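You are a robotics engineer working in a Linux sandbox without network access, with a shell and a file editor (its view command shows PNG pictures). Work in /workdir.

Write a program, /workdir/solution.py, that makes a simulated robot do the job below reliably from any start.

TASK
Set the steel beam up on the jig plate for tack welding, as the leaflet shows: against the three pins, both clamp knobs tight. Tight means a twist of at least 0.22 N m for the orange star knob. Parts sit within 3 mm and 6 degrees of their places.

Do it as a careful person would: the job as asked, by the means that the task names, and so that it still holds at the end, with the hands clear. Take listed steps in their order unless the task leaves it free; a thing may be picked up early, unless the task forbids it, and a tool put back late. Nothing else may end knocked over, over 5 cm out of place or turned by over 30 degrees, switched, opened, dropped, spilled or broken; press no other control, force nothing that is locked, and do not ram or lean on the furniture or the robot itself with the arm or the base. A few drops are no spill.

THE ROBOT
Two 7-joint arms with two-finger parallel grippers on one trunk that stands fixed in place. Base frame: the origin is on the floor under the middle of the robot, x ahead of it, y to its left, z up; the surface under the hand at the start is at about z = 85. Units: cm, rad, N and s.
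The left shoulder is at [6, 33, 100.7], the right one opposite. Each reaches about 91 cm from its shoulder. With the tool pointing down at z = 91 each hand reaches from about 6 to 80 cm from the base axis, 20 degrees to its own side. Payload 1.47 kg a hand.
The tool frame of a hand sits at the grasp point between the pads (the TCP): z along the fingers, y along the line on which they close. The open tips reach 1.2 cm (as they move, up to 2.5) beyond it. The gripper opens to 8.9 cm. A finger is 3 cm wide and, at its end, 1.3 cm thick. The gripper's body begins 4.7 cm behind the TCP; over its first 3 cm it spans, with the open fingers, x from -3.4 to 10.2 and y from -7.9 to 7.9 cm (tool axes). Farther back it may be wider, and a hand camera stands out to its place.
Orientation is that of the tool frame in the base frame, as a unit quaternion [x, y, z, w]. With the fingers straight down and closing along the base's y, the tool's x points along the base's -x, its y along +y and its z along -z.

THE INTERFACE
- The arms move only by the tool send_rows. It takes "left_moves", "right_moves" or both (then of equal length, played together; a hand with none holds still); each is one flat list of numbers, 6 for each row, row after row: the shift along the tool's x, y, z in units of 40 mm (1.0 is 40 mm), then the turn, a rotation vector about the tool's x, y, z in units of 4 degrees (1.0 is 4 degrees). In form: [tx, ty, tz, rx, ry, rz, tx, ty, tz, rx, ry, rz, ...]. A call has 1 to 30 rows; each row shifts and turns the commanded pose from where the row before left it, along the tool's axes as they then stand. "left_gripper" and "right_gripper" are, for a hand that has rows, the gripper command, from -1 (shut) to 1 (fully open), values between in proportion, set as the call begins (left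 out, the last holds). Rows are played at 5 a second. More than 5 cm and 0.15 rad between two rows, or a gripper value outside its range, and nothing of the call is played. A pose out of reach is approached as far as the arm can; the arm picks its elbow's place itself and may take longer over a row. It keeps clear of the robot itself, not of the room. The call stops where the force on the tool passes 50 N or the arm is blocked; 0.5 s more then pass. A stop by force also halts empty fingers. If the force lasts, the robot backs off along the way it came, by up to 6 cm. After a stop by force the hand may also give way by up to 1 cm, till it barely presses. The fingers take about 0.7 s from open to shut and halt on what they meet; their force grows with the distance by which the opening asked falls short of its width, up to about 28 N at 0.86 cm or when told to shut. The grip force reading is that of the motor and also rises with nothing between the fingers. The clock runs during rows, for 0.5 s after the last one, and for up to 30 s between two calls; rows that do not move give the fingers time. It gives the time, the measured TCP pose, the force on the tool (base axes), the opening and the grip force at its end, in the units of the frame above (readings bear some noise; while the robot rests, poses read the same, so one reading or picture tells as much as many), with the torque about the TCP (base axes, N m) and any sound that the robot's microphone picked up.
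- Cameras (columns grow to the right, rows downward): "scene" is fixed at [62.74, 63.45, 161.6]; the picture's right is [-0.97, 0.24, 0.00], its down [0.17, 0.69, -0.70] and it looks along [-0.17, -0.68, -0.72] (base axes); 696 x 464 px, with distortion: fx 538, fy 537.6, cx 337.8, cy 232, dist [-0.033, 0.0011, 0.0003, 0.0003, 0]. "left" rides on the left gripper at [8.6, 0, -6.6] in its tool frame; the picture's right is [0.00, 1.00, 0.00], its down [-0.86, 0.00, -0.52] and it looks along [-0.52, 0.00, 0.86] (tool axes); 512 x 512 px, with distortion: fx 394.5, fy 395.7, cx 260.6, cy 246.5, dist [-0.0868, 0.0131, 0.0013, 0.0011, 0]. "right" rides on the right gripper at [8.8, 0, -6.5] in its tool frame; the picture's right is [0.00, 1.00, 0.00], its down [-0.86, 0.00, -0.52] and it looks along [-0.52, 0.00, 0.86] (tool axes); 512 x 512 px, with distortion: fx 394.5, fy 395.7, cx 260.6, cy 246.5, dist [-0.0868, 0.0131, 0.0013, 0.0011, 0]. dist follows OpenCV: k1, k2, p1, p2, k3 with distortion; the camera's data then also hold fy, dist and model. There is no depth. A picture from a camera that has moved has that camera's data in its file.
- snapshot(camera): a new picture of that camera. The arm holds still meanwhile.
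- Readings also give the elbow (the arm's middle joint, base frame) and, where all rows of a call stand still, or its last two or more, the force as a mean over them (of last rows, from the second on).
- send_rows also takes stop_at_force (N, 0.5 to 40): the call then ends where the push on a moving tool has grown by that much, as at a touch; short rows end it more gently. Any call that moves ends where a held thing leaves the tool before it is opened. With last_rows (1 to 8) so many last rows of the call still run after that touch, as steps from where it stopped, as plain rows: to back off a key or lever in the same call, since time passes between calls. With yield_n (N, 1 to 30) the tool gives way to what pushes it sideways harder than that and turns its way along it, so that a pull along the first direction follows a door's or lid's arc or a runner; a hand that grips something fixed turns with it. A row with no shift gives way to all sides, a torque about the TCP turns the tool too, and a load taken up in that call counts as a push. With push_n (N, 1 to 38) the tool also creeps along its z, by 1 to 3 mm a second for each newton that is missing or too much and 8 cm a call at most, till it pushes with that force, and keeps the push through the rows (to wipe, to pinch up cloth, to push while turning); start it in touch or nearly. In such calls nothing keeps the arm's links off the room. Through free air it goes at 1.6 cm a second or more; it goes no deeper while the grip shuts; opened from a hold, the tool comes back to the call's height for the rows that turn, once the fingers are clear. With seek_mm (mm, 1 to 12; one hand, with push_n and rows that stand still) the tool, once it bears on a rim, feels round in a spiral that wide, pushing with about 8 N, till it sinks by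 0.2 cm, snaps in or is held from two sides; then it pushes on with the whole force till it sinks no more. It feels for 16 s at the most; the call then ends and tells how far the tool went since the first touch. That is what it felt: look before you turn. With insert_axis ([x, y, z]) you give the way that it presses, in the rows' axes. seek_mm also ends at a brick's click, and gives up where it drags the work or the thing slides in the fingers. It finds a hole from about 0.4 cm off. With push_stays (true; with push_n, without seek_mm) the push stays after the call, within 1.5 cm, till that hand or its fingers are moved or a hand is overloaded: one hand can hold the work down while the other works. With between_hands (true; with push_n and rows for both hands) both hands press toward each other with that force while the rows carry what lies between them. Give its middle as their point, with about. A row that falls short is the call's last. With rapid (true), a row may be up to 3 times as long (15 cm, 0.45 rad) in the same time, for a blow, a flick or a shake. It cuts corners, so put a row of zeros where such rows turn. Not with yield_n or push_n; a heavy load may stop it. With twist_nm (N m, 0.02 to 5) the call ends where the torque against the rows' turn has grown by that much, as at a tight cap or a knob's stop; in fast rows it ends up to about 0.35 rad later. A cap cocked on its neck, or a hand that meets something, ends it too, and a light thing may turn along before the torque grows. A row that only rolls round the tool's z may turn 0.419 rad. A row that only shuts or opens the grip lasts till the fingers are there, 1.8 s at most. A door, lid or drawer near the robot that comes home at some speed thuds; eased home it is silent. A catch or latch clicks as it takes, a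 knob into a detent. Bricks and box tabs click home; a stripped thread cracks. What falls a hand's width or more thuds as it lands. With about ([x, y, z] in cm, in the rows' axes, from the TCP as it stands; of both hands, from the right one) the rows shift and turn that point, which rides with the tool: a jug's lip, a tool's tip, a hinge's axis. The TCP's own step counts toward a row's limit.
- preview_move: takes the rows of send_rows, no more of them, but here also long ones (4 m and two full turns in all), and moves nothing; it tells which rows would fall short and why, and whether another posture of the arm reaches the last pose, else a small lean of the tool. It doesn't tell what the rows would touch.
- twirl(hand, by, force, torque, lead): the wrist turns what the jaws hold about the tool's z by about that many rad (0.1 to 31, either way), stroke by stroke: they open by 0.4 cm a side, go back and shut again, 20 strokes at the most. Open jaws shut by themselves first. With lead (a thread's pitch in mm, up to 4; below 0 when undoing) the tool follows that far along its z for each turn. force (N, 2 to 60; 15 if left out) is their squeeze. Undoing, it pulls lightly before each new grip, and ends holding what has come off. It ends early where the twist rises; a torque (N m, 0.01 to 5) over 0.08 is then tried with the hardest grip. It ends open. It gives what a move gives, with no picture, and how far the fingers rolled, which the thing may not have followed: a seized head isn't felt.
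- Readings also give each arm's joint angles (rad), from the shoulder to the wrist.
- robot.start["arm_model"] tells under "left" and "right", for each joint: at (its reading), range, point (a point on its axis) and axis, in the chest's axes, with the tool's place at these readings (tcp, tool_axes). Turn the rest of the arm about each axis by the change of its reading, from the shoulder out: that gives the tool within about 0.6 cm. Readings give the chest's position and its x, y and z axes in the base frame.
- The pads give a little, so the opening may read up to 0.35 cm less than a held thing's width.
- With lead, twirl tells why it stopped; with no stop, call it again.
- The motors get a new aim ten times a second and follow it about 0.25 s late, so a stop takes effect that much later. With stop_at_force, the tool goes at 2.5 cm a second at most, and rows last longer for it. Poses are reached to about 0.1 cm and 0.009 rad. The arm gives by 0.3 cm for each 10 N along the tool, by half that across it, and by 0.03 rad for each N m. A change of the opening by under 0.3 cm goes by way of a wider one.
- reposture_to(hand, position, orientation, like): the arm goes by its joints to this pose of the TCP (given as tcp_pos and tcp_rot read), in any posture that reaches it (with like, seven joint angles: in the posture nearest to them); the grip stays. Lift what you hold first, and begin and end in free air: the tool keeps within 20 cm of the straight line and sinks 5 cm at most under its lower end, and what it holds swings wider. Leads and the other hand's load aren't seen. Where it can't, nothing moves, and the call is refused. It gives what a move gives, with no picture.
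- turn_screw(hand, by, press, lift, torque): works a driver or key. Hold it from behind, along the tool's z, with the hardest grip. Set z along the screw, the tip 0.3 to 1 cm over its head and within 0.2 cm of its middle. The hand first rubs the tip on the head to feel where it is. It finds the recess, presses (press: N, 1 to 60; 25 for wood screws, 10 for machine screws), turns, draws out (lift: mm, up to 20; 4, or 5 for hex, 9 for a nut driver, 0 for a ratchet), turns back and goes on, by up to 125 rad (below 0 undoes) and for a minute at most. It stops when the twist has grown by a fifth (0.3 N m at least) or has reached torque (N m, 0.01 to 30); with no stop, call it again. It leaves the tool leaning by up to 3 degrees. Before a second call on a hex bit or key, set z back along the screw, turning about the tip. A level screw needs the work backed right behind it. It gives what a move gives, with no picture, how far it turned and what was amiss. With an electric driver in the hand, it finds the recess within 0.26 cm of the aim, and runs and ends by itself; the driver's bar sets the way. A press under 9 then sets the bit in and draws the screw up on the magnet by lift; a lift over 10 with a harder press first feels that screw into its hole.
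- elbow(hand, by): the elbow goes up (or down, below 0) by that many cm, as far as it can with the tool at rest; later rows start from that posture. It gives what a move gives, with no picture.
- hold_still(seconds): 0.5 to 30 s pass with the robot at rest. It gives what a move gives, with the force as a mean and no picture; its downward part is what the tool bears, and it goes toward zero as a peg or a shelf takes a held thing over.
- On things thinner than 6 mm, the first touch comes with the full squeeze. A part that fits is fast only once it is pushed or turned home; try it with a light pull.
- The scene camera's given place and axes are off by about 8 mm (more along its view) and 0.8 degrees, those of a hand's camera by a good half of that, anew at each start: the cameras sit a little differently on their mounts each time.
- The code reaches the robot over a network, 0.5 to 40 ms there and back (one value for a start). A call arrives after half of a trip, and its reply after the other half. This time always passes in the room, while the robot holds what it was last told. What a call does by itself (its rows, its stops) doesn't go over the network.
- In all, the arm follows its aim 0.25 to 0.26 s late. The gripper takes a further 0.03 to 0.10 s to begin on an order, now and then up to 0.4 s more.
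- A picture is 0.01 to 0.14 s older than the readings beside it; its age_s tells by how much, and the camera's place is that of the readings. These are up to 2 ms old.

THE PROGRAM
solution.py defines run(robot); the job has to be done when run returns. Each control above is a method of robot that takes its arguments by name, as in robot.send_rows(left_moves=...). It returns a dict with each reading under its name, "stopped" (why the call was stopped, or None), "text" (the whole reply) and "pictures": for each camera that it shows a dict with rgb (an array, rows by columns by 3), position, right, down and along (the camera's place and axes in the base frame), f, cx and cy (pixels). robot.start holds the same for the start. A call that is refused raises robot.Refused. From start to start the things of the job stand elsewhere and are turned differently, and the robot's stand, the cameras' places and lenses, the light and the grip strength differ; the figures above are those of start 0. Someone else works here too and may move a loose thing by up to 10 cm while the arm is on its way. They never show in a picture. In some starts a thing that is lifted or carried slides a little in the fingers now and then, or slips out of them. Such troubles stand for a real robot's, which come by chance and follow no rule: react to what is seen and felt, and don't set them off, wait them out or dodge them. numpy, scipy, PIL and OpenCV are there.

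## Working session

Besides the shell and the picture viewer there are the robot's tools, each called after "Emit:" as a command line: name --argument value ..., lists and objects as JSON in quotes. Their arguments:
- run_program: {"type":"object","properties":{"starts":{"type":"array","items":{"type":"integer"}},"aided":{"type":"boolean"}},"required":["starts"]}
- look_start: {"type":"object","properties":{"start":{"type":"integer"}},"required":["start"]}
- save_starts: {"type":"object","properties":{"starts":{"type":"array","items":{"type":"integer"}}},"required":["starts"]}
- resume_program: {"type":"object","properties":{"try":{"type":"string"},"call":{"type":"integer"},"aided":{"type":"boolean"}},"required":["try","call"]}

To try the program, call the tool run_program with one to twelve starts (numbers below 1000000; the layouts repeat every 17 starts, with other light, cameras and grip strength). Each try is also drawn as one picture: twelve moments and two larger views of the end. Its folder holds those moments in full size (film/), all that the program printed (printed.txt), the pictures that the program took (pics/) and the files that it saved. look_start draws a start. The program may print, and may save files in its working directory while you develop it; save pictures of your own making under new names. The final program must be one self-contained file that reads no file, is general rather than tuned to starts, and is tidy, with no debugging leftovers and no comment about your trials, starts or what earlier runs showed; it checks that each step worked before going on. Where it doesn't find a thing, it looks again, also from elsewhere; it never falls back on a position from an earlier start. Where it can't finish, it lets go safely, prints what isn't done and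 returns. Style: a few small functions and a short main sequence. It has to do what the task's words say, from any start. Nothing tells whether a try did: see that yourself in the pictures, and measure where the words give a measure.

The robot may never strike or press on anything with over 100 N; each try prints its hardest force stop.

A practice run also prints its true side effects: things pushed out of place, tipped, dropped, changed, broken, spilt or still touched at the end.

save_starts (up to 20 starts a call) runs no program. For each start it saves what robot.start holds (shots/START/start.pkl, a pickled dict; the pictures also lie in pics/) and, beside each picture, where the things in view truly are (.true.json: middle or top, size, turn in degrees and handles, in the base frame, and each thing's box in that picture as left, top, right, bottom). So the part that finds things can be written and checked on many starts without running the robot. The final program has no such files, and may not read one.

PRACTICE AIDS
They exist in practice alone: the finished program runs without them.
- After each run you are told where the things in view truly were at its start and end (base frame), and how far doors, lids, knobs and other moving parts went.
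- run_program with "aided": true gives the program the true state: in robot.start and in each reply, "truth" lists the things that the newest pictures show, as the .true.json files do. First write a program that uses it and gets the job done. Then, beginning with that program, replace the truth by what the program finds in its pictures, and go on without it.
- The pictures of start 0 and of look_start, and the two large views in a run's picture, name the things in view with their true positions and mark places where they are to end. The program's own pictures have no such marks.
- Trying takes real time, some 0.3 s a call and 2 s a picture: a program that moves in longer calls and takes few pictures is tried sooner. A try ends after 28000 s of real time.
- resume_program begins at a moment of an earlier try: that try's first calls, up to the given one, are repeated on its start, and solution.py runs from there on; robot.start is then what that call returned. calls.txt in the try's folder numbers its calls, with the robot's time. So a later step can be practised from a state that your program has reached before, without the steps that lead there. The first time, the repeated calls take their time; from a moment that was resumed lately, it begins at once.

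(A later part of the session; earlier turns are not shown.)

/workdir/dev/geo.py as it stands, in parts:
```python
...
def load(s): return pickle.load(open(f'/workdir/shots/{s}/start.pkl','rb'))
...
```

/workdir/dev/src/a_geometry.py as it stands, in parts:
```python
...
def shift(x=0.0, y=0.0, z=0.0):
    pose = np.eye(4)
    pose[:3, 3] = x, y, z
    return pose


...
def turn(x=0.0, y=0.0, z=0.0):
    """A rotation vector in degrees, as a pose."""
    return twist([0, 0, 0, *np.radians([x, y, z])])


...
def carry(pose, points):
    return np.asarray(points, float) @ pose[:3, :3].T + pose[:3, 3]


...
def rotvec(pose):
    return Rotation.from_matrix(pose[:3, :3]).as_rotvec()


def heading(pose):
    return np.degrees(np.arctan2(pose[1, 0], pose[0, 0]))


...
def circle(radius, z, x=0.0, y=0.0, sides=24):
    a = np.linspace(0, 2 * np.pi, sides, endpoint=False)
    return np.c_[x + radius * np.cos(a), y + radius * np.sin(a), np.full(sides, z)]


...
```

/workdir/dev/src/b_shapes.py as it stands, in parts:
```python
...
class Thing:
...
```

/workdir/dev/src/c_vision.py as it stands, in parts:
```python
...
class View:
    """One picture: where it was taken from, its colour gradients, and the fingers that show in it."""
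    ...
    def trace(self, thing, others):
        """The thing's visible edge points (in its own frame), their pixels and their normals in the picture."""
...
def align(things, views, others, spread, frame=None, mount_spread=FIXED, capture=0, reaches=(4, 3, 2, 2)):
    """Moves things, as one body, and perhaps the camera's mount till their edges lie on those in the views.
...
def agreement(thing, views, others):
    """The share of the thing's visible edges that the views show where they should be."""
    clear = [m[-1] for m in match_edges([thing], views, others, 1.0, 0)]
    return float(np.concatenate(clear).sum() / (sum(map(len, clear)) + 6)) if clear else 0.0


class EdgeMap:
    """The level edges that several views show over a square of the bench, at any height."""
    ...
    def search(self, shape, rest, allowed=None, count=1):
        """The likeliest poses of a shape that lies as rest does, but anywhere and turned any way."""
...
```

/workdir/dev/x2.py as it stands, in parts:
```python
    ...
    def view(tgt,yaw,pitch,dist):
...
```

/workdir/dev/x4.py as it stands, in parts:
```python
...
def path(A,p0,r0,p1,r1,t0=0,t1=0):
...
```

View /workdir/start0/pics/000_scene.png

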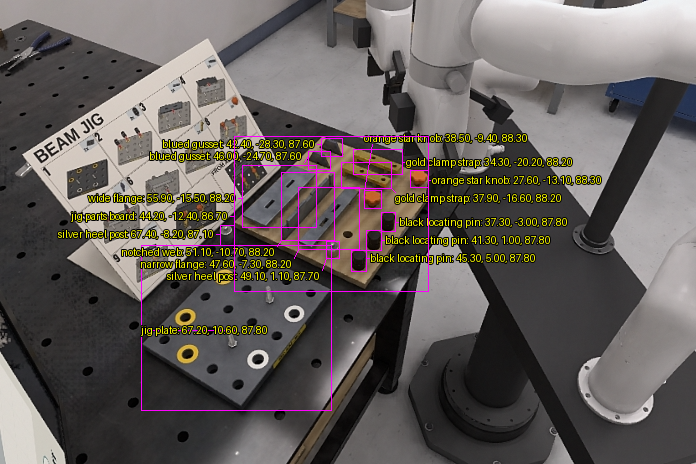

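```bash
cd /workdir/dev; python -c "
import pickle,cv2,numpy as np
ims=[pickle.load(open(f'../runs/004_start15/v{i}.pkl','rb'))['rgb'][...,::-1] for i in (0,1,7,8,9,19)]
cv2.imwrite('../pics/a.png',np.vstack([np.hstack(ims[:3]),np.hstack(ims[3:])]))
"; cat x2.py; cat ../runs/004_start15/printed.txt | head -40
```

```text
def run(robot):
    L=Arm(robot,'left'); R=Arm(robot,'right')
    c=np.array([47.7,-1.8,0]); bx=np.array([-1,-1,0])/2**.5; by=np.array([1,-1,0])/2**.5; bz=np.array([0,0,1.])
    W=lambda x,y,z: c+bx*x+by*y+bz*z
    R.go([20,-45,115])
    k=0
    def view(tgt,yaw,pitch,dist):
        nonlocal k
        a=np.radians(yaw); h=np.array([np.cos(a),np.sin(a),0]); q=np.radians(pitch)
        al=h*np.cos(q)-bz*np.sin(q); dn=h*np.sin(q)+bz*np.cos(q)
        p,Rr=look_pose(tgt-al*dist,al,dn)
        rows=L.rows(p,Rr,400,9)
        pv=robot.preview_move(left_moves=[float(x) for r in rows for x in r])
        print('PREVIEW',{a:b for a,b in pv.items() if a!='pictures'})
        L.go(p,Rr); L.snap(f'v{k}'); k+=1
    P=W(-32.5,0,86.6)
    for yaw,pitch,d in [(0,59,28),(0,59,20),(-45,59,25),(-90,65,25),(45,59,25),(20,45,25),(-20,75,24)]:
        view(P,yaw,pitch,d)
    for x,y,yaw,pitch,d in [(-10,-8,-45,59,18),(-6,0,-45,59,18),(-6,5,-45,45,20),(-6,9,-45,80,21),(-6,-1,-45,85,21),(10,8,-45,59,18),(10,-1,-45,80,19),(9,-11,-45,59,17),(10,-1,-135,45,18),(10,10,-135,45,17),(-12,3,-135,50,17),(-10,-8,-135,45,17),(0,0,-45,70,38)]:
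        view(W(x,y,88),yaw,pitch,d)
right t 2.7 go [ 20. -45. 115.] err [-0.13 -0.15  0.05] [-0.002 -0.002  0.   ] F [-0.2, -0.2, 0.3] w 8.92 stop None pics []
PREVIEW {'stopped': None, 'text': 'every row is in reach', 'every row is in reach': '', 'truth': [{'name': 'jig plate', 'centre': [70.7, 21.2, 87.8], 'size': [25.0, 20.0, 5.6], 'yaw': -135.0, 'tilt': 0, 'foot_top_z': [85.0, 90.6]}, {'name': 'black locating pin', 'centre': [48.8, 15.6, 87.8], 'size': [2.5, 2.5, 4.4], 'yaw': -135.0, 'tilt': 0, 'foot_top_z': [85.6, 90.0]}, {'name': 'black locating pin', 'centre': [44.8, 11.6, 87.8], 'size': [2.5, 2.5, 4.4], 'yaw': -135.0, 'tilt': 0, 'foot_top_z': [85.6, 90.0]}, {'name': 'black locating pin', 'centre': [40.9, 7.6, 87.8], 'size': [2.5, 2.5, 4.4], 'yaw': -135.0, 'tilt': 0, 'foot_top_z': [85.6, 90.0]}, {'name': 'wide flange', 'centre': [59.4, -4.9, 88.2], 'size': [17.4, 5.6, 0.6], 'yaw': -135.0, 'tilt': 0, 'foot_top_z': [87.9, 88.5]}, {'name': 'notched web', 'centre': [54.6, -0.1, 88.2], 'size': [17.4, 0.6, 5.5], 'yaw': -135.0, 'tilt': 0, 'foot_top_z': [85.5, 91.0]}, {'name': 'blued gusset', 'centre': [49.5, -14.1, 87.6], 'size': [5.4, 0.6, 4.4], 'yaw': -45.0, 'tilt': 0, 'foot_top_z': [85.4, 89.8]}, {'name': 'blued gusset', 'centre': [46.0, -17.7, 87.6], 'size': [5.4, 0.6, 4.4], 'yaw': -45.0, 'tilt': 0, 'foot_top_z': [85.4, 89.8]}, {'name': 'narrow flange', 'centre': [51.1, 3.3, 88.2], 'size': [17.4, 2.8, 0.6], 'yaw': -135.0, 'tilt': 0, 'foot_top_z': [87.9, 88.5]}, {'name': 'silver heel post', 'centre': [52.7, 11.7, 87.7], 'size': [2.3, 2.3, 4.2], 'yaw': -135.0, 'tilt': 0, 'foot_top_z': [85.6, 89.8]}, {'name': 'gold clamp strap', 'centre': [41.4, -6.0, 88.2], 'size': [2.2, 10.5, 2.4], 'yaw': -135.0, 'tilt': 0, 'foot_top_z': [87.0, 89.4]}, {'name': 'silver heel post', 'centre':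 [48.7, 7.7, 87.7], 'size': [2.3, 2.3, 4.2], 'yaw': -135.0, 'tilt': 0, 'foot_top_z': [85.6, 89.8]}, {'name': 'gold clamp strap', 'centre': [37.9, -9.6, 88.2], 'size': [2.2, 10.5, 2.4], 'yaw': -135.0, 'tilt': 0, 'foot_top_z': [87.0, 89.4]}, {'name': 'orange star knob', 'centre': [35.9, 2.3, 88.3], 'size': [3.4, 3.4, 2.6], 'yaw': -135.0, 'tilt': 0, 'foot_top_z': [87.0, 89.6]}, {'name': 'orange star knob', 'centre': [31.1, -2.5, 88.3], 'size': [3.4, 3.4, 2.6], 'yaw': -135.0, 'tilt': 0, 'foot_top_z': [87.0, 89.6]}, {'name': 'jig parts board', 'centre': [47.7, -1.8, 86.7], 'size': [32.0, 29.0, 3.4], 'yaw': -135.0, 'tilt': 0, 'foot_top_z': [85.0, 88.4]}]}
left t 4.7 go [ 64.94  21.18 104.03] err [ 0.09 -0.    0.22] [-0.002  0.002 -0.   ] F [0.3, -0.7, 0.4] w 8.88 stop None pics []
PREVIEW {'stopped': None, 'text': 'every row is in reach', 'every row is in reach': '', 'truth': [{'name': 'jig plate', 'centre': [70.7, 21.2, 87.8], 'size': [25.0, 20.0, 5.6], 'yaw': -135.0, 'tilt': 0, 'foot_top_z': [85.0, 90.6]}, {'name': 'black locating pin', 'centre': [48.8, 15.6, 87.8], 'size': [2.5, 2.5, 4.4], 'yaw': -135.0, 'tilt': 0, 'foot_top_z': [85.6, 90.0]}, {'name': 'black locating pin', 'centre': [44.8, 11.6, 87.8], 'size': [2.5, 2.5, 4.4], 'yaw': -135.0, 'tilt': 0, 'foot_top_z': [85.6, 90.0]}, {'name': 'black locating pin', 'centre': [40.9, 7.6, 87.8], 'size': [2.5, 2.5, 4.4], 'yaw': -135.0, 'tilt': 0, 'foot_top_z': [85.6, 90.0]}, {'name': 'wide flange', 'centre': [59.4, -4.9, 88.2], 'size': [17.4, 5.6, 0.6], 'yaw': -135.0, 'tilt': 0, 'foot_top_z': [87.9, 88.5]}, {'name': 'notched web', 'centre': [54.6, -0.1, 88.2], 'size': [17.4, 0.6, 5.5], 'yaw': -135.0, 'tilt': 0, 'foot_top_z': [85.5, 91.0]}, {'name': 'blued gusset', 'centre': [49.5, -14.1, 87.6], 'size': [5.4, 0.6, 4.4], 'yaw': -45.0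, 'tilt': 0, 'foot_top_z': [85.4, 89.8]}, {'name': 'blued gusset', 'centre': [46.0, -17.7, 87.6], 'size': [5.4, 0.6, 4.4], 'yaw': -45.0, 'tilt': 0, 'foot_top_z': [85.4, 89.8]}, {'name': 'narrow flange', 'centre': [51.1, 3.3, 88.2], 'size': [17.4, 2.8, 0.6], 'yaw': -135.0, 'tilt': 0, 'foot_top_z': [87.9, 88.5]}, {'name': 'silver heel post', 'centre': [52.7, 11.7, 87.7], 'size': [2.3, 2.3, 4.2], 'yaw': -135.0, 'tilt': 0, 'foot_top_z': [85.6, 89.8]}, {'name': 'gold clamp strap', 'centre': [41.4, -6.0, 88.2], 'size': [2.2, 10.5, 2.4], 'yaw': -135.0, 'tilt': 0, 'foot_top_z': [87.0, 89.4]}, {'name': 'silver heel post', 'centre': [48.7, 7.7, 87.7], 'size': [2.3, 2.3, 4.2], 'yaw': -135.0, 'tilt': 0, 'foot_top_z': [85.6, 89.8]}, {'name': 'gold clamp strap', 'centre': [37.9, -9.6, 88.2], 'size': [2.2, 10.5, 2.4], 'yaw': -135.0, 'tilt': 0, 'foot_top_z': [87.0, 89.4]}, {'name': 'orange star knob', 'centre': [35.9, 2.3, 88.3], 'size': [3.4, 3.4, 2.6], 'yaw': -135.0, 'tilt': 0, 'foot_top_z': [87.0, 89.6]}, {'name': 'orange star knob', 'centre': [31.1, -2.5, 88.3], 'size': [3.4, 3.4, 2.6], 'yaw': -135.0, 'tilt': 0, 'foot_top_z': [87.0, 89.6]}, {'name': 'jig leaflet', 'centre': [79.2, -8.5, 98.3], 'size': [42.0, 19.3, 26.5], 'yaw': -135.0, 'tilt': 0, 'foot_top_z': [85.0, 111.5]}]}
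left t 5.8 go [69.07 21.18 97.17] err [ 0.03 -0.03  0.14] [ 0. -0.  0.] F [-0.8, 0.2, -0.9] w 8.88 stop None pics []
PREVIEW {'stopped': None, 'text': 'left hand would fall short: row 1 (row 1: joint 7 at its end (1 is at the shoulder); short by 1.5 cm and 0.227 rad; another posture of the arm reaches the last pose)', 'left hand would fall short': 'row 1 (row 1: joint 7 at its end (1 is at the shoulder); short by 1.5 cm and 0.227 rad; another posture of the arm reaches the last pose)', 'truth': [{'name': 'jig plate', 'centre': [70.7, 21.2, 87.8], 'size': [25.0, 20.0, 5.6], 'yaw': -135.0, 'tilt': 0, 'foot_top_z': [85.0, 90.6]}, {'name': 'black locating pin', 'centre': [48.8, 15.6, 87.8], 'size': [2.5, 2.5, 4.4], 'yaw': -135.0, 'tilt': 0, 'foot_top_z': [85.6, 90.0]}, {'name': 'black locating pin', 'centre': [44.8, 11.6, 87.8], 'size': [2.5, 2.5, 4.4], 'yaw': -135.0, 'tilt': 0, 'foot_top_z': [85.6, 90.0]}, {'name': 'black locating pin', 'centre': [40.9, 7.6, 87.8], 'size': [2.5, 2.5, 4.4], 'yaw': -135.0, 'tilt': 0, 'foot_top_z': [85.6, 90.0]}, {'name': 'wide flange', 'centre': [59.4, -4.9, 88.2], 'size': [17.4, 5.6, 0.6], 'yaw': -135.0, 'tilt': 0, 'foot_top_z': [87.9, 88.5]}, {'name': 'notched web', 'centre': [54.6, -0.1, 88.2], 'size': [17.4, 0.6, 5.5], 'yaw': -135.0, 'tilt': 0, 'foot_top_z': [85.5, 91.0]}, {'name': 'blued gusset', 'centre': [49.5, -14.1, 87.6], 'size': [5.4, 0.6, 4.4], 'yaw': -45.0, 'tilt': 0, 'foot_top_z': [85.4, 89.8]}, {'name': 'blued gusset', 'centre': [46.0, -17.7, 87.6], 'size': [5.4, 0.6, 4.4], 'yaw': -45.0, 'tilt': 0, 'foot_top_z': [85.4, 89.8]}, {'name': 'narrow flange', 'centre': [51.1, 3.3, 88.2], 'size': [17.4, 2.8, 0.6], 'yaw': -135.0, 'tilt': 0, 'foot_top_z': [87.9, 88.5]}, {'name': 'silver heel post', 'centre': [52.7, 11.7, 87.7], 'size': [2.3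, 2.3, 4.2], 'yaw': -135.0, 'tilt': 0, 'foot_top_z': [85.6, 89.8]}, {'name': 'gold clamp strap', 'centre': [41.4, -6.0, 88.2], 'size': [2.2, 10.5, 2.4], 'yaw': -135.0, 'tilt': 0, 'foot_top_z': [87.0, 89.4]}, {'name': 'silver heel post', 'centre': [48.7, 7.7, 87.7], 'size': [2.3, 2.3, 4.2], 'yaw': -135.0, 'tilt': 0, 'foot_top_z': [85.6, 89.8]}, {'name': 'gold clamp strap', 'centre': [37.9, -9.6, 88.2], 'size': [2.2, 10.5, 2.4], 'yaw': -135.0, 'tilt': 0, 'foot_top_z': [87.0, 89.4]}, {'name': 'orange star knob', 'centre': [35.9, 2.3, 88.3], 'size': [3.4, 3.4, 2.6], 'yaw': -135.0, 'tilt': 0, 'foot_top_z': [87.0, 89.6]}, {'name': 'orange star knob', 'centre': [31.1, -2.5, 88.3], 'size': [3.4, 3.4, 2.6], 'yaw': -135.0, 'tilt': 0, 'foot_top_z': [87.0, 89.6]}, {'name': 'jig leaflet', 'centre': [79.2, -8.5, 98.3], 'size': [42.0, 19.3, 26.5], 'yaw': -135.0, 'tilt': 0, 'foot_top_z': [85.0, 111.5]}]}
left t 7.9 go [ 67.72  24.14 101.46] err [ 0.39 -0.66 -1.02] [ 0.004 -0.004 -0.205] F [-0.4, 0.6, 0.7] w 8.88 stop None pics []
time_s: 7.9
left_tcp_pos: [68.11, 23.48, 100.44]
left_tcp_rot: [0.286, 0.958, -0.002, 0.0]
left_force: [-0.4, 0.6, 0.7]
left_wrist_torque: [0.01, -0.02, 0.02]
left_gripper_width: 8.88
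left_gripper_force: 0.1
left_joint angles: [-0.463, 1.312, 1.939, 1.061, -1.508, 2.012, -3.06]
left_elbow: [33.22, 40.81, 110.25]
left hand out of reach, approached as far as the arm can: row 6 (row 6: joint 7 at its end (1 is at the shoulder); short by 0.6 cm and 0.087 rad)
right_tcp_pos: [19.91, -45.12, 115.07]
right_tcp_rot: [0.0, 1.0, 0.0, 0.0]
right_force: [0.4, 0.0, -0.9]
right_wrist_torque: [0.02, 0.0, 0.0
PREVIEW {'stopped': None, 'text': 'left hand would fall short: row 1 (row 1: joint 7 at its end (1 is at the shoulder); short by 2.9 cm and 0.995 rad; another posture of the arm reaches the last pose)', 'left hand would fall short': 'row 1 (row 1: joint 7 at its end (1 is at the shoulder); short by 2.9 cm and 0.995 rad; another posture of the arm reaches the last pose)', 'truth': [{'name': 'jig plate', 'centre': [70.7, 21.2, 87.8], 'size': [25.0, 20.0, 5.6], 'yaw': -135.0, 'tilt': 0, 'foot_top_z': [85.0, 90.6]}, {'name': 'black locating pin', 'centre': [48.8, 15.6, 87.8], 'size': [2.5, 2.5, 4.4], 'yaw': -135.0, 'tilt': 0, 'foot_top_z': [85.6, 90.0]}, {'name': 'black locating pin', 'centre': [44.8, 11.6, 87.8], 'size': [2.5, 2.5, 4.4], 'yaw': -135.0, 'tilt': 0, 'foot_top_z': [85.6, 90.0]}, {'name': 'black locating pin', 'centre': [40.9, 7.6, 87.8], 'size': [2.5, 2.5, 4.4], 'yaw': -135.0, 'tilt': 0, 'foot_top_z': [85.6, 90.0]}, {'name': 'wide flange', 'centre': [59.4, -4.9, 88.2], 'size': [17.4, 5.6, 0.6], 'yaw': -135.0, 'tilt': 0, 'foot_top_z': [87.9, 88.5]}, {'name': 'notched web', 'centre': [54.6, -0.1, 88.2], 'size': [17.4, 0.6, 5.5], 'yaw': -135.0, 'tilt': 0, 'foot_top_z': [85.5, 91.0]}, {'name': 'blued gusset', 'centre': [49.5, -14.1, 87.6], 'size': [5.4, 0.6, 4.4], 'yaw': -45.0, 'tilt': 0, 'foot_top_z': [85.4, 89.8]}, {'name': 'blued gusset', 'centre': [46.0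, -17.7, 87.6], 'size': [5.4, 0.6, 4.4], 'yaw': -45.0, 'tilt': 0, 'foot_top_z': [85.4, 89.8]}, {'name': 'narrow flange', 'centre': [51.1, 3.3, 88.2], 'size': [17.4, 2.8, 0.6], 'yaw': -135.0, 'tilt': 0, 'foot_top_z': [87.9, 88.5]}, {'name': 'silver heel post', 'centre': [52.7, 11.7, 87.7], 'size': [2.3, 2.3, 4.2], 'yaw': -135.0, 'tilt': 0, 'foot_top_z': [85.6, 89.8]}, {'name': 'gold clamp strap', 'centre': [41.4, -6.0, 88.2], 'size': [2.2, 10.5, 2.4], 'yaw': -135.0, 'tilt': 0, 'foot_top_z': [87.0, 89.4]}, {'name': 'silver heel post', 'centre': [48.7, 7.7, 87.7], 'size': [2.3, 2.3, 4.2], 'yaw': -135.0, 'tilt': 0, 'foot_top_z': [85.6, 89.8]}, {'name': 'gold clamp strap', 'centre': [37.9, -9.6, 88.2], 'size': [2.2, 10.5, 2.4], 'yaw': -135.0, 'tilt': 0, 'foot_top_z': [87.0, 89.4]}, {'name': 'orange star knob', 'centre': [35.9, 2.3, 88.3], 'size': [3.4, 3.4, 2.6], 'yaw': -135.0, 'tilt': 0, 'foot_top_z': [87.0, 89.6]}, {'name': 'orange star knob', 'centre': [31.1, -2.5, 88.3], 'size': [3.4, 3.4, 2.6], 'yaw': -135.0, 'tilt': 0, 'foot_top_z': [87.0, 89.6]}, {'name': 'jig leaflet', 'centre': [79.2, -8.5, 98.3], 'size': [42.0, 19.3, 26.5], 'yaw': -135.0, 'tilt': 0, 'foot_top_z': [85.0, 111.5]}]}
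left t 8.7 go [ 70.68  23.8  101.82] err [-2.6  -0.39 -1.39] [ 0.057 -0.1   -0.989] F [-0.8, -0.6, -0.4] w 8.88 stop None pics []
time_s: 8.7
left_tcp_pos: [68.08, 23.41, 100.43]
left_tcp_rot: [0.286, 0.958, -0.002, -0.001]
left_force: [-0.8, -0.6, -0.4]
left_wrist_torque: [0.0, -0.01, -0.02]
left_gripper_width: 8.88
left_gripper_force: 0.0
left_joint angles: [-0.461, 1.311, 1.937, 1.061, -1.506, 2.012, -3.06]
left_elbow: [33.22, 40.81, 110.25]
left hand out of reach, approached as far as the arm can: row 1 (row 1: joint 7 at its end (1 is at the shoulder); short by 0.3 cm and 0.122 rad)
right_tcp_pos: [19.92, -45.1, 115.07]
right_tcp_rot: [0.0, 1.0, 0.0, 0.0]
right_force: [-1.1, -0.7, 0.2]
right_wrist_torque: [0.0, 0.0,
PREVIEW {'stopped': None, 'text': 'every row is in reach', 'every row is in reach': '', 'truth': [{'name': 'jig plate', 'centre': [70.7, 21.2, 87.8], 'size': [25.0, 20.0, 5.6], 'yaw': -135.0, 'tilt': 0, 'foot_top_z': [85.0, 90.6]}, {'name': 'black locating pin', 'centre': [48.8, 15.6, 87.8], 'size': [2.5, 2.5, 4.4], 'yaw': -135.0, 'tilt': 0, 'foot_top_z': [85.6, 90.0]}, {'name': 'black locating pin', 'centre': [44.8, 11.6, 87.8], 'size': [2.5, 2.5, 4.4], 'yaw': -135.0, 'tilt': 0, 'foot_top_z': [85.6, 90.0]}, {'name': 'black locating pin', 'centre': [40.9, 7.6, 87.8], 'size': [2.5, 2.5, 4.4], 'yaw': -135.0, 'tilt': 0, 'foot_top_z': [85.6, 90.0]}, {'name': 'wide flange', 'centre': [59.4, -4.9, 88.2], 'size': [17.4, 5.6, 0.6], 'yaw': -135.0, 'tilt': 0, 'foot_top_z': [87.9, 88.5]}, {'name': 'notched web', 'centre': [54.6, -0.1, 88.2], 'size': [17.4, 0.6, 5.5], 'yaw': -135.0, 'tilt': 0, 'foot_top_z': [85.5, 91.0]}, {'name': 'blued gusset', 'centre': [49.5, -14.1, 87.6], 'size': [5.4, 0.6, 4.4], 'yaw': -45.0, 'tilt': 0, 'foot_top_z': [85.4, 89.8]}, {'name': 'blued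 gusset', 'centre': [46.0, -17.7, 87.6], 'size': [5.4, 0.6, 4.4], 'yaw': -45.0, 'tilt': 0, 'foot_top_z': [85.4, 89.8]}, {'name': 'narrow flange', 'centre': [51.1, 3.3, 88.2], 'size': [17.4, 2.8, 0.6], 'yaw': -135.0, 'tilt': 0, 'foot_top_z': [87.9, 88.5]}, {'name': 'silver heel post', 'centre': [52.7, 11.7, 87.7], 'size': [2.3, 2.3, 4.2], 'yaw': -135.0, 'tilt': 0, 'foot_top_z': [85.6, 89.8]}, {'name': 'gold clamp strap', 'centre': [41.4, -6.0, 88.2], 'size': [2.2, 10.5, 2.4], 'yaw': -135.0, 'tilt': 0, 'foot_top_z': [87.0, 89.4]}, {'name': 'silver heel post', 'centre': [48.7, 7.7, 87.7], 'size': [2.3, 2.3, 4.2], 'yaw': -135.0, 'tilt': 0, 'foot_top_z': [85.6, 89.8]}, {'name': 'gold clamp strap', 'centre': [37.9, -9.6, 88.2], 'size': [2.2, 10.5, 2.4], 'yaw': -135.0, 'tilt': 0, 'foot_top_z': [87.0, 89.4]}, {'name': 'orange star knob', 'centre': [35.9, 2.3, 88.3], 'size': [3.4, 3.4, 2.6], 'yaw': -135.0, 'tilt': 0, 'foot_top_z': [87.0, 89.6]}, {'name': 'orange star knob', 'centre': [31.1, -2.5, 88.3], 'size': [3.4, 3.4, 2.6], 'yaw': -135.0, 'tilt': 0, 'foot_top_z': [87.0, 89.6]}, {'name': 'jig leaflet', 'centre': [79.2, -8.5, 98.3], 'size': [42.0, 19.3, 26.5], 'yaw': -135.0, 'tilt': 0, 'foot_top_z': [85.0, 111.5]}]}
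left t 11.5 go [ 67.72  18.22 101.46] err [-0.02  0.03 -0.06] [-0.002 -0.003 -0.   ] F [-0.3, 0.0, -0.1] w 8.88 stop None pics []
PREVIEW {'stopped': None, 'text': 'every row is in reach', 'every row is in reach': '', 'truth': [{'name': 'jig plate', 'centre': [70.7, 21.2, 87.8], 'size': [25.0, 20.0, 5.6], 'yaw': -135.0, 'tilt': 0, 'foot_top_z': [85.0, 90.6]}, {'name': 'black locating pin', 'centre': [48.8, 15.6, 87.8], 'size': [2.5, 2.5, 4.4], 'yaw': -135.0, 'tilt': 0, 'foot_top_z': [85.6, 90.0]}, {'name': 'black locating pin', 'centre': [44.8, 11.6, 87.8], 'size': [2.5, 2.5, 4.4], 'yaw': -135.0, 'tilt': 0, 'foot_top_z': [85.6, 90.0]}, {'name': 'black locating pin', 'centre': [40.9, 7.6, 87.8], 'size': [2.5, 2.5, 4.4], 'yaw': -135.0, 'tilt': 0, 'foot_top_z': [85.6, 90.0]}, {'name': 'wide flange', 'centre': [59.4, -4.9, 88.2], 'size': [17.4, 5.6, 0.6], 'yaw': -135.0, 'tilt': 0, 'foot_top_z': [87.9, 88.5]}, {'name': 'notched web', 'centre': [54.6, -0.1, 88.2], 'size': [17.4, 0.6, 5.5], 'yaw': -135.0, 'tilt': 0, 'foot_top_z': [85.5, 91.0]}, {'name': 'blued gusset', 'centre': [49.5, -14.1, 87.6], 'size': [5.4, 0.6, 4.4], 'yaw': -45.0, 'tilt': 0, 'foot_top_z': [85.4, 89.8]}, {'name': 'blued gusset', 'centre': [46.0, -17.7, 87.6], 'size': [5.4, 0.6, 4.4], 'yaw': -45.0, 'tilt': 0, 'foot_top_z': [85.4, 89.8]}, {'name': 'narrow flange', 'centre': [51.1, 3.3, 88.2], 'size': [17.4, 2.8, 0.6], 'yaw': -135.0, 'tilt': 0, 'foot_top_z': [87.9, 88.5]}, {'name': 'silver heel post', 'centre': [52.7, 11.7, 87.7], 'size': [2.3, 2.3, 4.2], 'yaw': -135.0, 'tilt': 0, 'foot_top_z': [85.6, 89.8]}, {'name': 'gold clamp strap', 'centre': [41.4, -6.0, 88.2], 'size': [2.2, 10.5, 2.4], 'yaw': -135.0, 'tilt': 0, 'foot_top_z': [87.0, 89.4]}, {'name': 'silver heel post', 'centre': [48.7, 7.7, 87.7], 'size':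 [2.3, 2.3, 4.2], 'yaw': -135.0, 'tilt': 0, 'foot_top_z': [85.6, 89.8]}, {'name': 'gold clamp strap', 'centre': [37.9, -9.6, 88.2], 'size': [2.2, 10.5, 2.4], 'yaw': -135.0, 'tilt': 0, 'foot_top_z': [87.0, 89.4]}, {'name': 'orange star knob', 'centre': [35.9, 2.3, 88.3], 'size': [3.4, 3.4, 2.6], 'yaw': -135.0, 'tilt': 0, 'foot_top_z': [87.0, 89.6]}, {'name': 'orange star knob', 'centre': [31.1, -2.5, 88.3], 'size': [3.4, 3.4, 2.6], 'yaw': -135.0, 'tilt': 0, 'foot_top_z': [87.0, 89.6]}, {'name': 'jig leaflet', 'centre': [79.2, -8.5, 98.3], 'size': [42.0, 19.3, 26.5], 'yaw': -135.0, 'tilt': 0, 'foot_top_z': [85.0, 111.5]}]}
```

View /workdir/pics/a.png

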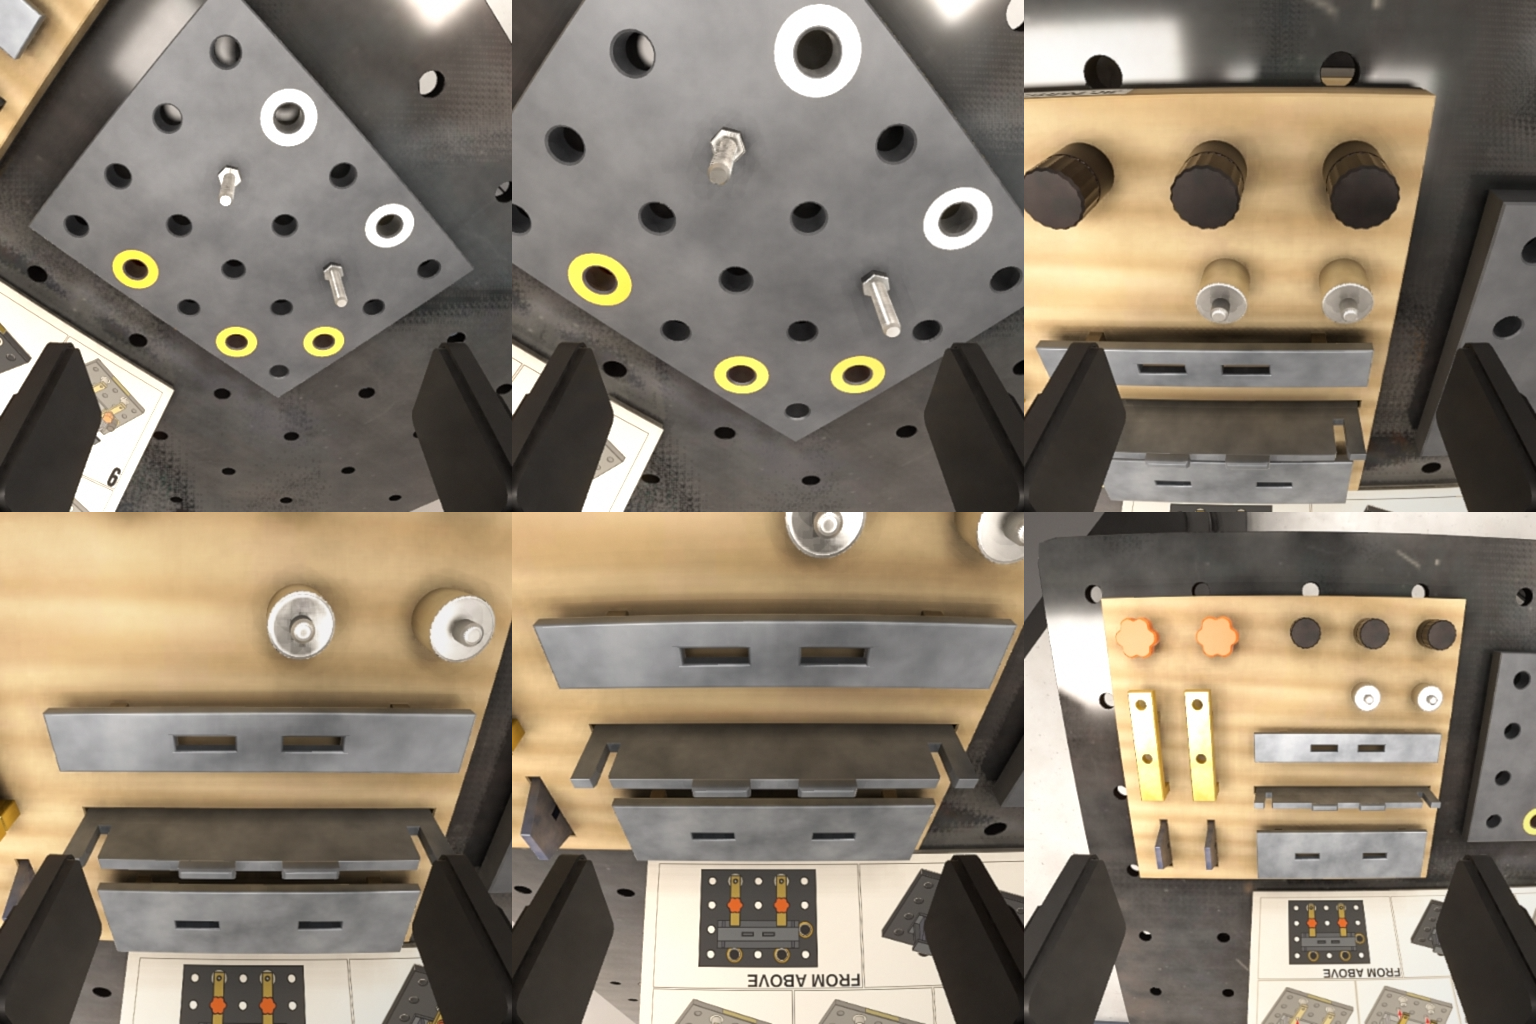

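```bash
cd /workdir/dev; cat > base.py <<'E'
import pickle,json,time,sys,glob,os
_here=os.path.dirname(os.path.abspath(__file__))
_src=''.join(open(f).read() for f in sorted(glob.glob(_here+'/src/*.py')))
open('/tmp/sol_src.py','w').write(_src)
exec(compile(_src,'/tmp/sol_src.py','exec'))
np.set_printoptions(precision=2,suppress=True,linewidth=200)
def truth(s): return json.load(open(f'{_here}/../shots/{s}/pics/000_scene.true.json'))['things']
def draw(view,things,scale=2,others=None):
    im=cv2.resize(np.clip(view.colour[...,::-1],0,255).astype(np.uint8),None,fx=scale,fy=scale,interpolation=cv2.INTER_CUBIC)
    for t in things:
        _,px,_=view.trace(t,things if others is None else others)
        for p in px: cv2.circle(im,tuple(np.rint(((p+.5)*scale-.5)*16).astype(int)),14,(0,0,255),-1,cv2.LINE_AA,4)
    return im
E
cat > t2.py <<'E'
from base import *
S=np.array([6,33.]);SR=np.array([6,-33.])
for s in range(17):
    t=truth(s); g=lambda n:[x for x in t if n in x['name']]
    P=g('jig plate')[0]; T=shift(*P['centre'])@turn(z=P['yaw']); B=g('parts board')[0]; TB=shift(*B['centre'])@turn(z=B['yaw'])
    d=lambda p:norm(np.array(p)[:2]-S)
    rad=np.degrees(np.arctan2(*(np.array(P['centre'][:2])-S)[::-1]))
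    w=g('web')[0]['centre']; wa=np.degrees(np.arctan2(*(np.array(w[:2])-S)[::-1]))+45
    print(s,'plate b',carry(inv(TB),P['centre'])[:2],'d %.0f yrad %4.0f'%(d(P['centre']),(P['yaw']+90-rad+180)%360-180),'beam %.0f'%d(carry(T,(0,3.4,0))),'studs',[round(d(carry(T,(*p,0)))) for p in STUDS],'gus',[round(d(carry(T,(x,3.4,0)))) for x in (-7.35,7.35)],
      '| wide %.0f/%.0f web %.1f a%.0f'%(d(g('wide')[0]['centre']),norm(g('wide')[0]['centre'][:2]-SR),d(w),wa),'gus',[round(d(x['centre'])) for x in g('gusset')],'knob',[round(d(x['centre'])) for x in g('knob')],'strap',[round(d(x['centre'])) for x in g('strap')],'post',[round(d(x['centre'])) for x in g('post')])
E
python t2.py
```

```text
0 plate b [-32.53   0.  ] d 65 yrad  -25 beam 68 studs [65, 61] gus [72, 66] | wide 70/53 web 62.8 a1 gus [70, 71] knob [53, 51] strap [59, 60] post [54, 74]
1 plate b [-33.87  -3.61] d 64 yrad -157 beam 61 studs [68, 64] gus [64, 58] | wide 65/60 web 58.8 a11 gus [64, 65] knob [43, 44] strap [53, 53] post [51, 50]
2 plate b [-32.53   0.  ] d 73 yrad  -36 beam 76 studs [74, 68] gus [80, 72] | wide 71/67 web 64.8 a14 gus [69, 69] knob [48, 48] strap [58, 58] post [58, 56]
3 plate b [-34.72   2.05] d 69 yrad  -13 beam 72 studs [68, 65] gus [74, 71] | wide 65/60 web 58.8 a11 gus [64, 65] knob [43, 43] strap [53, 53] post [51, 50]
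4 plate b [-32.39   0.  ] d 74 yrad  -22 beam 77 studs [74, 70] gus [80, 75] | wide 80/58 web 72.8 a1 gus [80, 81] knob [59, 60] strap [69, 70] post [64, 63]
5 plate b [-29.7   -6.93] d 74 yrad -125 beam 72 studs [79, 71] gus [78, 66] | wide 81/71 web 74.5 a12 gus [79, 79] knob [58, 58] strap [68, 68] post [67, 65]
6 plate b [-34.72  -2.76] d 70 yrad  165 beam 67 studs [72, 74] gus [66, 70] | wide 75/60 web 68.0 a5 gus [74, 75] knob [52, 54] strap [63, 64] post [59, 59]
7 plate b [-32.6  -2.9] d 66 yrad  128 beam 64 studs [64, 72] gus [58, 70] | wide 63/69 web 56.8 a22 gus [60, 59] knob [39, 38] strap [48, 47] post [51, 49]
8 plate b [-32.53   0.  ] d 74 yrad  -30 beam 77 studs [75, 70] gus [81, 74] | wide 75/64 web 68.7 a9 gus [74, 74] knob [53, 52] strap [63, 63] post [61, 59]
9 plate b [-34.08  -0.85] d 70 yrad  175 beam 67 studs [72, 73] gus [66, 68] | wide 70/62 web 63.7 a10 gus [69, 69] knob [48, 48] strap [58, 58] post [56, 55]
10 plate b [-32.46  -0.07] d 70 yrad  -32 beam 73 studs [71, 65] gus [77, 69] | wide 70/62 web 63.7 a10 gus [69, 69] knob [48, 47] strap [58, 58] post [56, 55]
11 plate b [-32.53  -5.09] d 61 yrad   62 beam 62 studs [55, 64] gus [56, 69] | wide 70/53 web 62.8 a1 gus [70, 71] knob [52, 49] strap [59, 60] post [74, 53]
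12 plate b [-33.38  -6.51] d 61 yrad  -41 beam 64 studs [63, 56] gus [69, 59] | wide 65/60 web 58.8 a11 gus [64, 65] knob [43, 44] strap [53, 53] post [51, 76]
13 plate b [-32.1   -5.52] d 61 yrad -137 beam 58 studs [66, 59] gus [64, 53] | wide 62/64 web 55.2 a17 gus [59, 59] knob [38, 38] strap [48, 48] post [67, 61]
14 plate b [-32.39   0.  ] d 69 yrad  -38 beam 71 studs [70, 64] gus [76, 67] | wide 66/65 web 59.9 a15 gus [64, 64] knob [48, 44] strap [53, 53] post [53, 73]
15 plate b [-32.53   0.  ] d 66 yrad  -35 beam 69 studs [67, 61] gus [73, 65] | wide 65/60 web 58.8 a11 gus [64, 65] knob [43, 43] strap [53, 53] post [51, 50]
16 plate b [-32.53   0.  ] d 66 yrad  -35 beam 69 studs [67, 61] gus [73, 65] | wide 65/60 web 58.8 a11 gus [64, 65] knob [43, 43] strap [53, 53] post [51, 50]
```

```bash
cd /workdir/dev; cat > t3.py <<'E'
from base import *
mount=np.eye(4)
V=[]
for i in range(20):
    d=pickle.load(open(f'../runs/004_start15/v{i}.pkl','rb')); T=shift(*d['tcp'][0]); T[:3,:3]=d['tcp'][1]
    V.append(View(d,mount,T,8.9))
plate=Thing(PLATE,shift(70.2,21.8,87)@turn(z=-134))
t0=time.time()
for v in V[:1]:
    align([plate],[v],[],RESTING,capture=24)
print(plate.pose[:3,3],heading(plate.pose),agreement(plate,V[:1],[]),time.time()-t0)
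vs=[V[i] for i in (0,1,4,6)]
for k in range(3):
    align([plate],vs,[],np.array([1,1,.5,.003,.003,.2]),mount_spread=MOUNT,capture=12 if k==0 else 0)
    print(plate.pose[:3,3],heading(plate.pose),mount[:3,3],rotvec(mount)*100,agreement(plate,vs,[]),time.time()-t0)
board=Thing(BOARD,shift(47.7,-1.8,87)@turn(z=-135))
vs=[V[19]]
align([board],vs,[],RESTING,capture=10); print(board.pose[:3,3],heading(board.pose),agreement(board,vs,[]))
m=EdgeMap(vs,board.pose[:3,3],22)
parts=[]
for sh,z,n in ((PIN,87,3),(POST,87,2),(WIDE,87.9,1),(NARROW,87.9,1),(WEB,86,1),(GUSSET,85.4,2),(STRAP,88.4,2),(KNOB,87,2)):
    t0=time.time()
    r=m.search(sh,shift(z=z),count=n+2); t1=time.time()
    for k,(sc,T) in enumerate(r):
        th=Thing(sh,T); align([th],vs,[board],RESTING)
        L=inv(board.pose)@th.pose
        print(sh.name,'%.2f'%sc,L[:3,3],'%.1f'%heading(L),'agr %.2f'%agreement(th,vs,[board]))
        if k<n: parts.append(th)
    print('   t %.1f %.1f'%(t1-t0,time.time()-t1))
cv2.imwrite('../pics/a.png',np.hstack([draw(V[19],parts+[board,plate]),draw(V[1],[plate])]))
pickle.dump((mount,[(p.shape.name,p.pose) for p in parts+[board,plate]]),open('w15.pkl','wb'))
E
python t3.py
```

```text
[70.89 21.22 87.  ] -135.2218735557928 0.37703294003959775 0.07669997215270996
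[70.76 21.22 86.64] -135.1265667876768 [ 0.1  -0.38  0.98] [-0.16  0.54  0.13] 0.9662836288838912 0.27680325508117676
[70.76 21.23 86.52] -135.19132192838487 [ 0.11 -0.45  1.09] [-0.17  0.54  0.29] 0.9686211106959738 0.4698634147644043
[70.76 21.23 86.5 ] -135.2541474020738 [ 0.11 -0.45  1.1 ] [-0.18  0.53  0.41] 0.9680295139113114 0.6768038272857666
[47.65 -1.84 87.  ] -135.22198307278305 0.5700079395397715
locating pin 0.70 [ -1.96 -11.52   0.  ] 135.2 agr 0.90
locating pin 0.59 [ -7.49 -11.51   0.  ] 135.2 agr 0.88
locating pin 0.56 [-13.06 -11.5    0.  ] 135.2 agr 0.87
locating pin 0.50 [-7.43 -6.42  0.  ] 135.2 agr 0.58
locating pin 0.48 [-12.75  -6.13   0.  ] 135.2 agr 0.42
   t 0.1 0.1
heel post 0.52 [-7.52 -6.08  0.  ] 135.2 agr 0.87
heel post 0.51 [ 7.25 -5.62  0.  ] 135.2 agr 0.49
heel post 0.51 [-13.06  -6.07   0.  ] 135.2 agr 0.82
heel post 0.46 [12.15 -5.63  0.  ] 135.2 agr 0.52
   t 0.2 0.1
wide flange 0.65 [-6.1  10.25  0.9 ] -180.0 agr 0.72
wide flange 0.50 [-6.64 -0.4   0.9 ] 179.8 agr 0.71
wide flange 0.42 [-4.8  -0.41  0.9 ] 179.7 agr 0.65
   t 0.9 0.1
narrow flange 0.63 [-6.11 -1.33  0.9 ] 179.9 agr 0.69
narrow flange 0.42 [-5.56 14.45  0.9 ] -180.0 agr 0.44
narrow flange 0.42 [-4.28 -1.33  0.9 ] 179.9 agr 0.50
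   t 0.8 0.1
web 0.54 [-5.83 -2.19 -1.  ] -179.6 agr 0.29
web 0.48 [-1.62  5.68 -1.  ] 179.5 agr 0.22
web 0.47 [-1.27 -3.69 -1.  ] 179.0 agr 0.37
   t 0.4 0.1
gusset 0.62 [-7.82 -1.79 -1.6 ] -90.0 agr 0.34
gusset 0.61 [-2.45  9.34 -1.6 ] -88.9 agr 0.28
gusset 0.61 [-9.08  9.35 -1.6 ] -89.7 agr 0.29
gusset 0.61 [-3.75 -1.8  -1.6 ] -90.6 agr 0.27
   t 0.2 0.1
clamp strap 0.63 [ 7.23 -0.63  1.4 ] -0.3 agr 0.83
clamp strap 0.59 [12.2  -0.62  1.4 ] -0.4 agr 0.78
clamp strap 0.45 [ 7.2  -5.64  1.4 ] 179.3 agr 0.53
clamp strap 0.44 [12.15 -5.63  1.4 ] 179.5 agr 0.56
   t 1.4 0.1
star knob 0.49 [  5.22 -11.25   0.  ] 179.4 agr 0.80
star knob 0.41 [ 12.03 -11.28   0.  ] 178.7 agr 0.75
star knob 0.26 [-12.73 -11.56   0.  ] 144.4 agr 0.40
star knob 0.25 [-2.13 16.29  0.  ] 140.5 agr 0.36
   t 0.2 0.1
```

```bash
cd /workdir/dev; cat > t4.py <<'E'
from base import *
for s in (0,3,5,16):
    d=pickle.load(open(f'../shots/{s}/start.pkl','rb'))
    print(s,d['chest position'],d['chest axes'][0],[ (j['point']) for j in d['arm_model']['left']['joints'][:3]] if 'joints' in d['arm_model']['left'] else d['arm_model']['left'].keys())
print(d['arm_model']['right'])
for s in range(17):
    t=truth(s); B=[x for x in t if 'board' in x['name']][0]; TB=shift(*B['centre'])@turn(z=B['yaw'])
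    print(s,[(x['name'],carry(inv(TB),x['centre'])[:2].round(1).tolist(),x['size'],x['yaw']) for c in ('scene','left','right') for x in json.load(open(f'../shots/{s}/pics/000_{c}.true.json'))['things'] if 'leaf' in x['name']][:1], [carry(inv(TB),x['centre'])[:2].round(1).tolist() for x in t if 'knob' in x['name']])
E
python t4.py; grep -n -i -m6 "stop" ../runs/005_start2/printed.txt | cut -c1-260; grep -h -i "touch\|push on" ../runs/00[56]*/printed.txt | cut -c1-300 | head -5
```

```text
0 [0.01, 0.01, 100.71] [1.0, 0.0002, 0.0] dict_keys(['at', 'range', 'point', 'axis', 'slides', 'tcp', 'tool_axes'])
3 [-0.0, 0.01, 100.69] [1.0, 0.0002, 0.0] dict_keys(['at', 'range', 'point', 'axis', 'slides', 'tcp', 'tool_axes'])
5 [-0.0, -0.0, 100.7] [1.0, 0.0002, 0.0] dict_keys(['at', 'range', 'point', 'axis', 'slides', 'tcp', 'tool_axes'])
16 [-0.01, -0.01, 100.71] [1.0, 0.0, 0.0] dict_keys(['at', 'range', 'point', 'axis', 'slides', 'tcp', 'tool_axes'])
{'at': [0.80233, -0.25709, -0.13544, 1.91637, -0.03473, 1.48021, -2.4672], 'range': [[-3.05433, 3.05433], [-2.02458, 2.05949], [-3.05433, 3.05433], [-0.05236, 3.15905], [-3.05433, 3.05433], [-1.65806, 3.10669], [-3.05433, 3.05433]], 'point': [[6.0, -33.0, 0.0], [6.0, -33.0, 0.0], [0.82, -38.36, 28.34], [4.83, -35.23, 29.66], [32.18, -13.71, 34.27], [32.18, -13.71, 34.27], [38.12, -8.96, 24.57]], 'axis': [[0.0, 0.0, 1.0], [-0.719, 0.695, 0.0], [-0.1768, -0.1829, 0.9671], [-0.6216, 0.7826, 0.0344], [0.7779, 0.6219, -0.0905], [-0.6244, 0.7811, -0.0001], [0.0001, -0.0001, -1.0]], 'slides': [False, False, False, False, False, False, False], 'tcp': [38.12, -8.96, 9.59], 'tool_axes': [[-1.0, 0.0, -0.0001], [0.0, 1.0, -0.0001], [0.0001, -0.0001, -1.0]]}
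0 [] [[1.9, -6.2], [12.2, -11.2]]
1 [] [[5.4, -11.2], [11.2, -10.3]]
2 [] [[3.1, -11.5], [12.2, -11.2]]
3 [] [[5.4, -11.2], [12.2, -11.2]]
4 [] [[5.5, -11.2], [12.3, -11.2]]
5 [] [[5.5, -11.2], [12.3, -11.2]]
6 [] [[4.2, -12.2], [14.3, -11.9]]
7 [] [[5.4, -11.2], [12.3, -11.3]]
8 [] [[5.5, -11.2], [12.1, -12.7]]
9 [] [[3.2, -11.5], [12.4, -11.2]]
10 [] [[5.5, -11.2], [13.5, -12.7]]
11 [] [[-0.3, -6.9], [9.1, -11.8]]
12 [] [[5.4, -11.2], [13.6, -11.0]]
13 [] [[5.5, -11.2], [12.3, -11.2]]
14 [] [[0.4, -6.9], [13.2, -10.2]]
15 [] [[5.4, -11.2], [12.2, -11.2]]
16 [] [[5.4, -11.2], [12.2, -11.2]]
1:left t 2.8 go [62. 36. 95.] err [ 0.11 -0.4  -0.31] [0.002 0.002 0.001] F [0.4, -0.9, -1.0] w 8.87 stop None pics []
21:left t 5.7 go [62.15 35.6  94.69] err [-0.07  0.13  0.17] [ 0.002 -0.002  0.   ] F [0.3, 0.0, -0.2] w 8.87 stop None pics []
22:left t 6.4 go [62.19 35.6  94.69] err [-0.09  0.18  0.16] [ 0.    -0.002  0.   ] F [-0.6, 0.3, -0.2] w 8.87 stop None pics []
23:left t 7.1 go [62.23 35.6  94.69] err [-0.11  0.22  0.27] [ 0.    -0.002  0.   ] F [-0.3, 1.3, -0.2] w 8.87 stop None pics []
24:left t 7.8 go [62.27 35.6  94.69] err [-0.13  0.29  0.26] [ 0.    -0.002  0.   ] F [-0.1, -0.1, -0.3] w 8.87 stop None pics []
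25:left t 8.5 go [62.31 35.6  94.69] err [-0.14  0.37  0.26] [ 0.    -0.002  0.   ] F [0.6, -0.7, 0.3] w 8.87 stop None pics []
touch 24.1 [67.04, 17.82, 89.34] [0.353, 0.936, 0.0, -0.001] F [0.2, -0.9, 0.2] T [0.0, 0.02, -0.01] w 0.01 21.0 stopped in row 8 (left hand): the force on the tool changed by as much as was asked; the commanded pose now lies on the row's line, as far along as the tool got
touch 27.1 [67.11, 17.69, 89.39] [0.353, 0.936, 0.0, -0.001] F [0.6, 0.4, 0.1] T [-0.03, 0.0, 0.0] w 0.78 0.0 stopped in row 6 (left hand): the force on the tool changed by as much as was asked; the commanded pose now lies on the row's line, as far along as the tool got
touch 30.3 [67.22, 17.59, 89.44] [0.353, 0.936, 0.0, -0.001] F [0.2, -0.9, 0.2] T [-0.01, -0.03, 0.0] w 2.19 0.0 stopped in row 7 (left hand): the force on the tool changed by as much as was asked; the commanded pose now lies on the row's line, as far along as the tool got
touch 33.6 [67.12, 17.75, 89.34] [0.353, 0.936, 0.0, -0.001] F [0.5, -0.2, -0.4] T [0.01, 0.01, 0.0] w 3.6 0.0 stopped in row 7 (left hand): the force on the tool changed by as much as was asked; the commanded pose now lies on the row's line, as far along as the tool got
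touch 37.3 [67.34, 17.56, 89.15] [0.353, 0.936, 0.001, 0.0] F [0.5, 0.8, -0.3] T [0.01, -0.03, 0.02] w 5.29 0.4 stopped in row 9 (left hand): the force on the tool changed by as much as was asked; the commanded pose now lies on the row's line, as far along as the tool got
```

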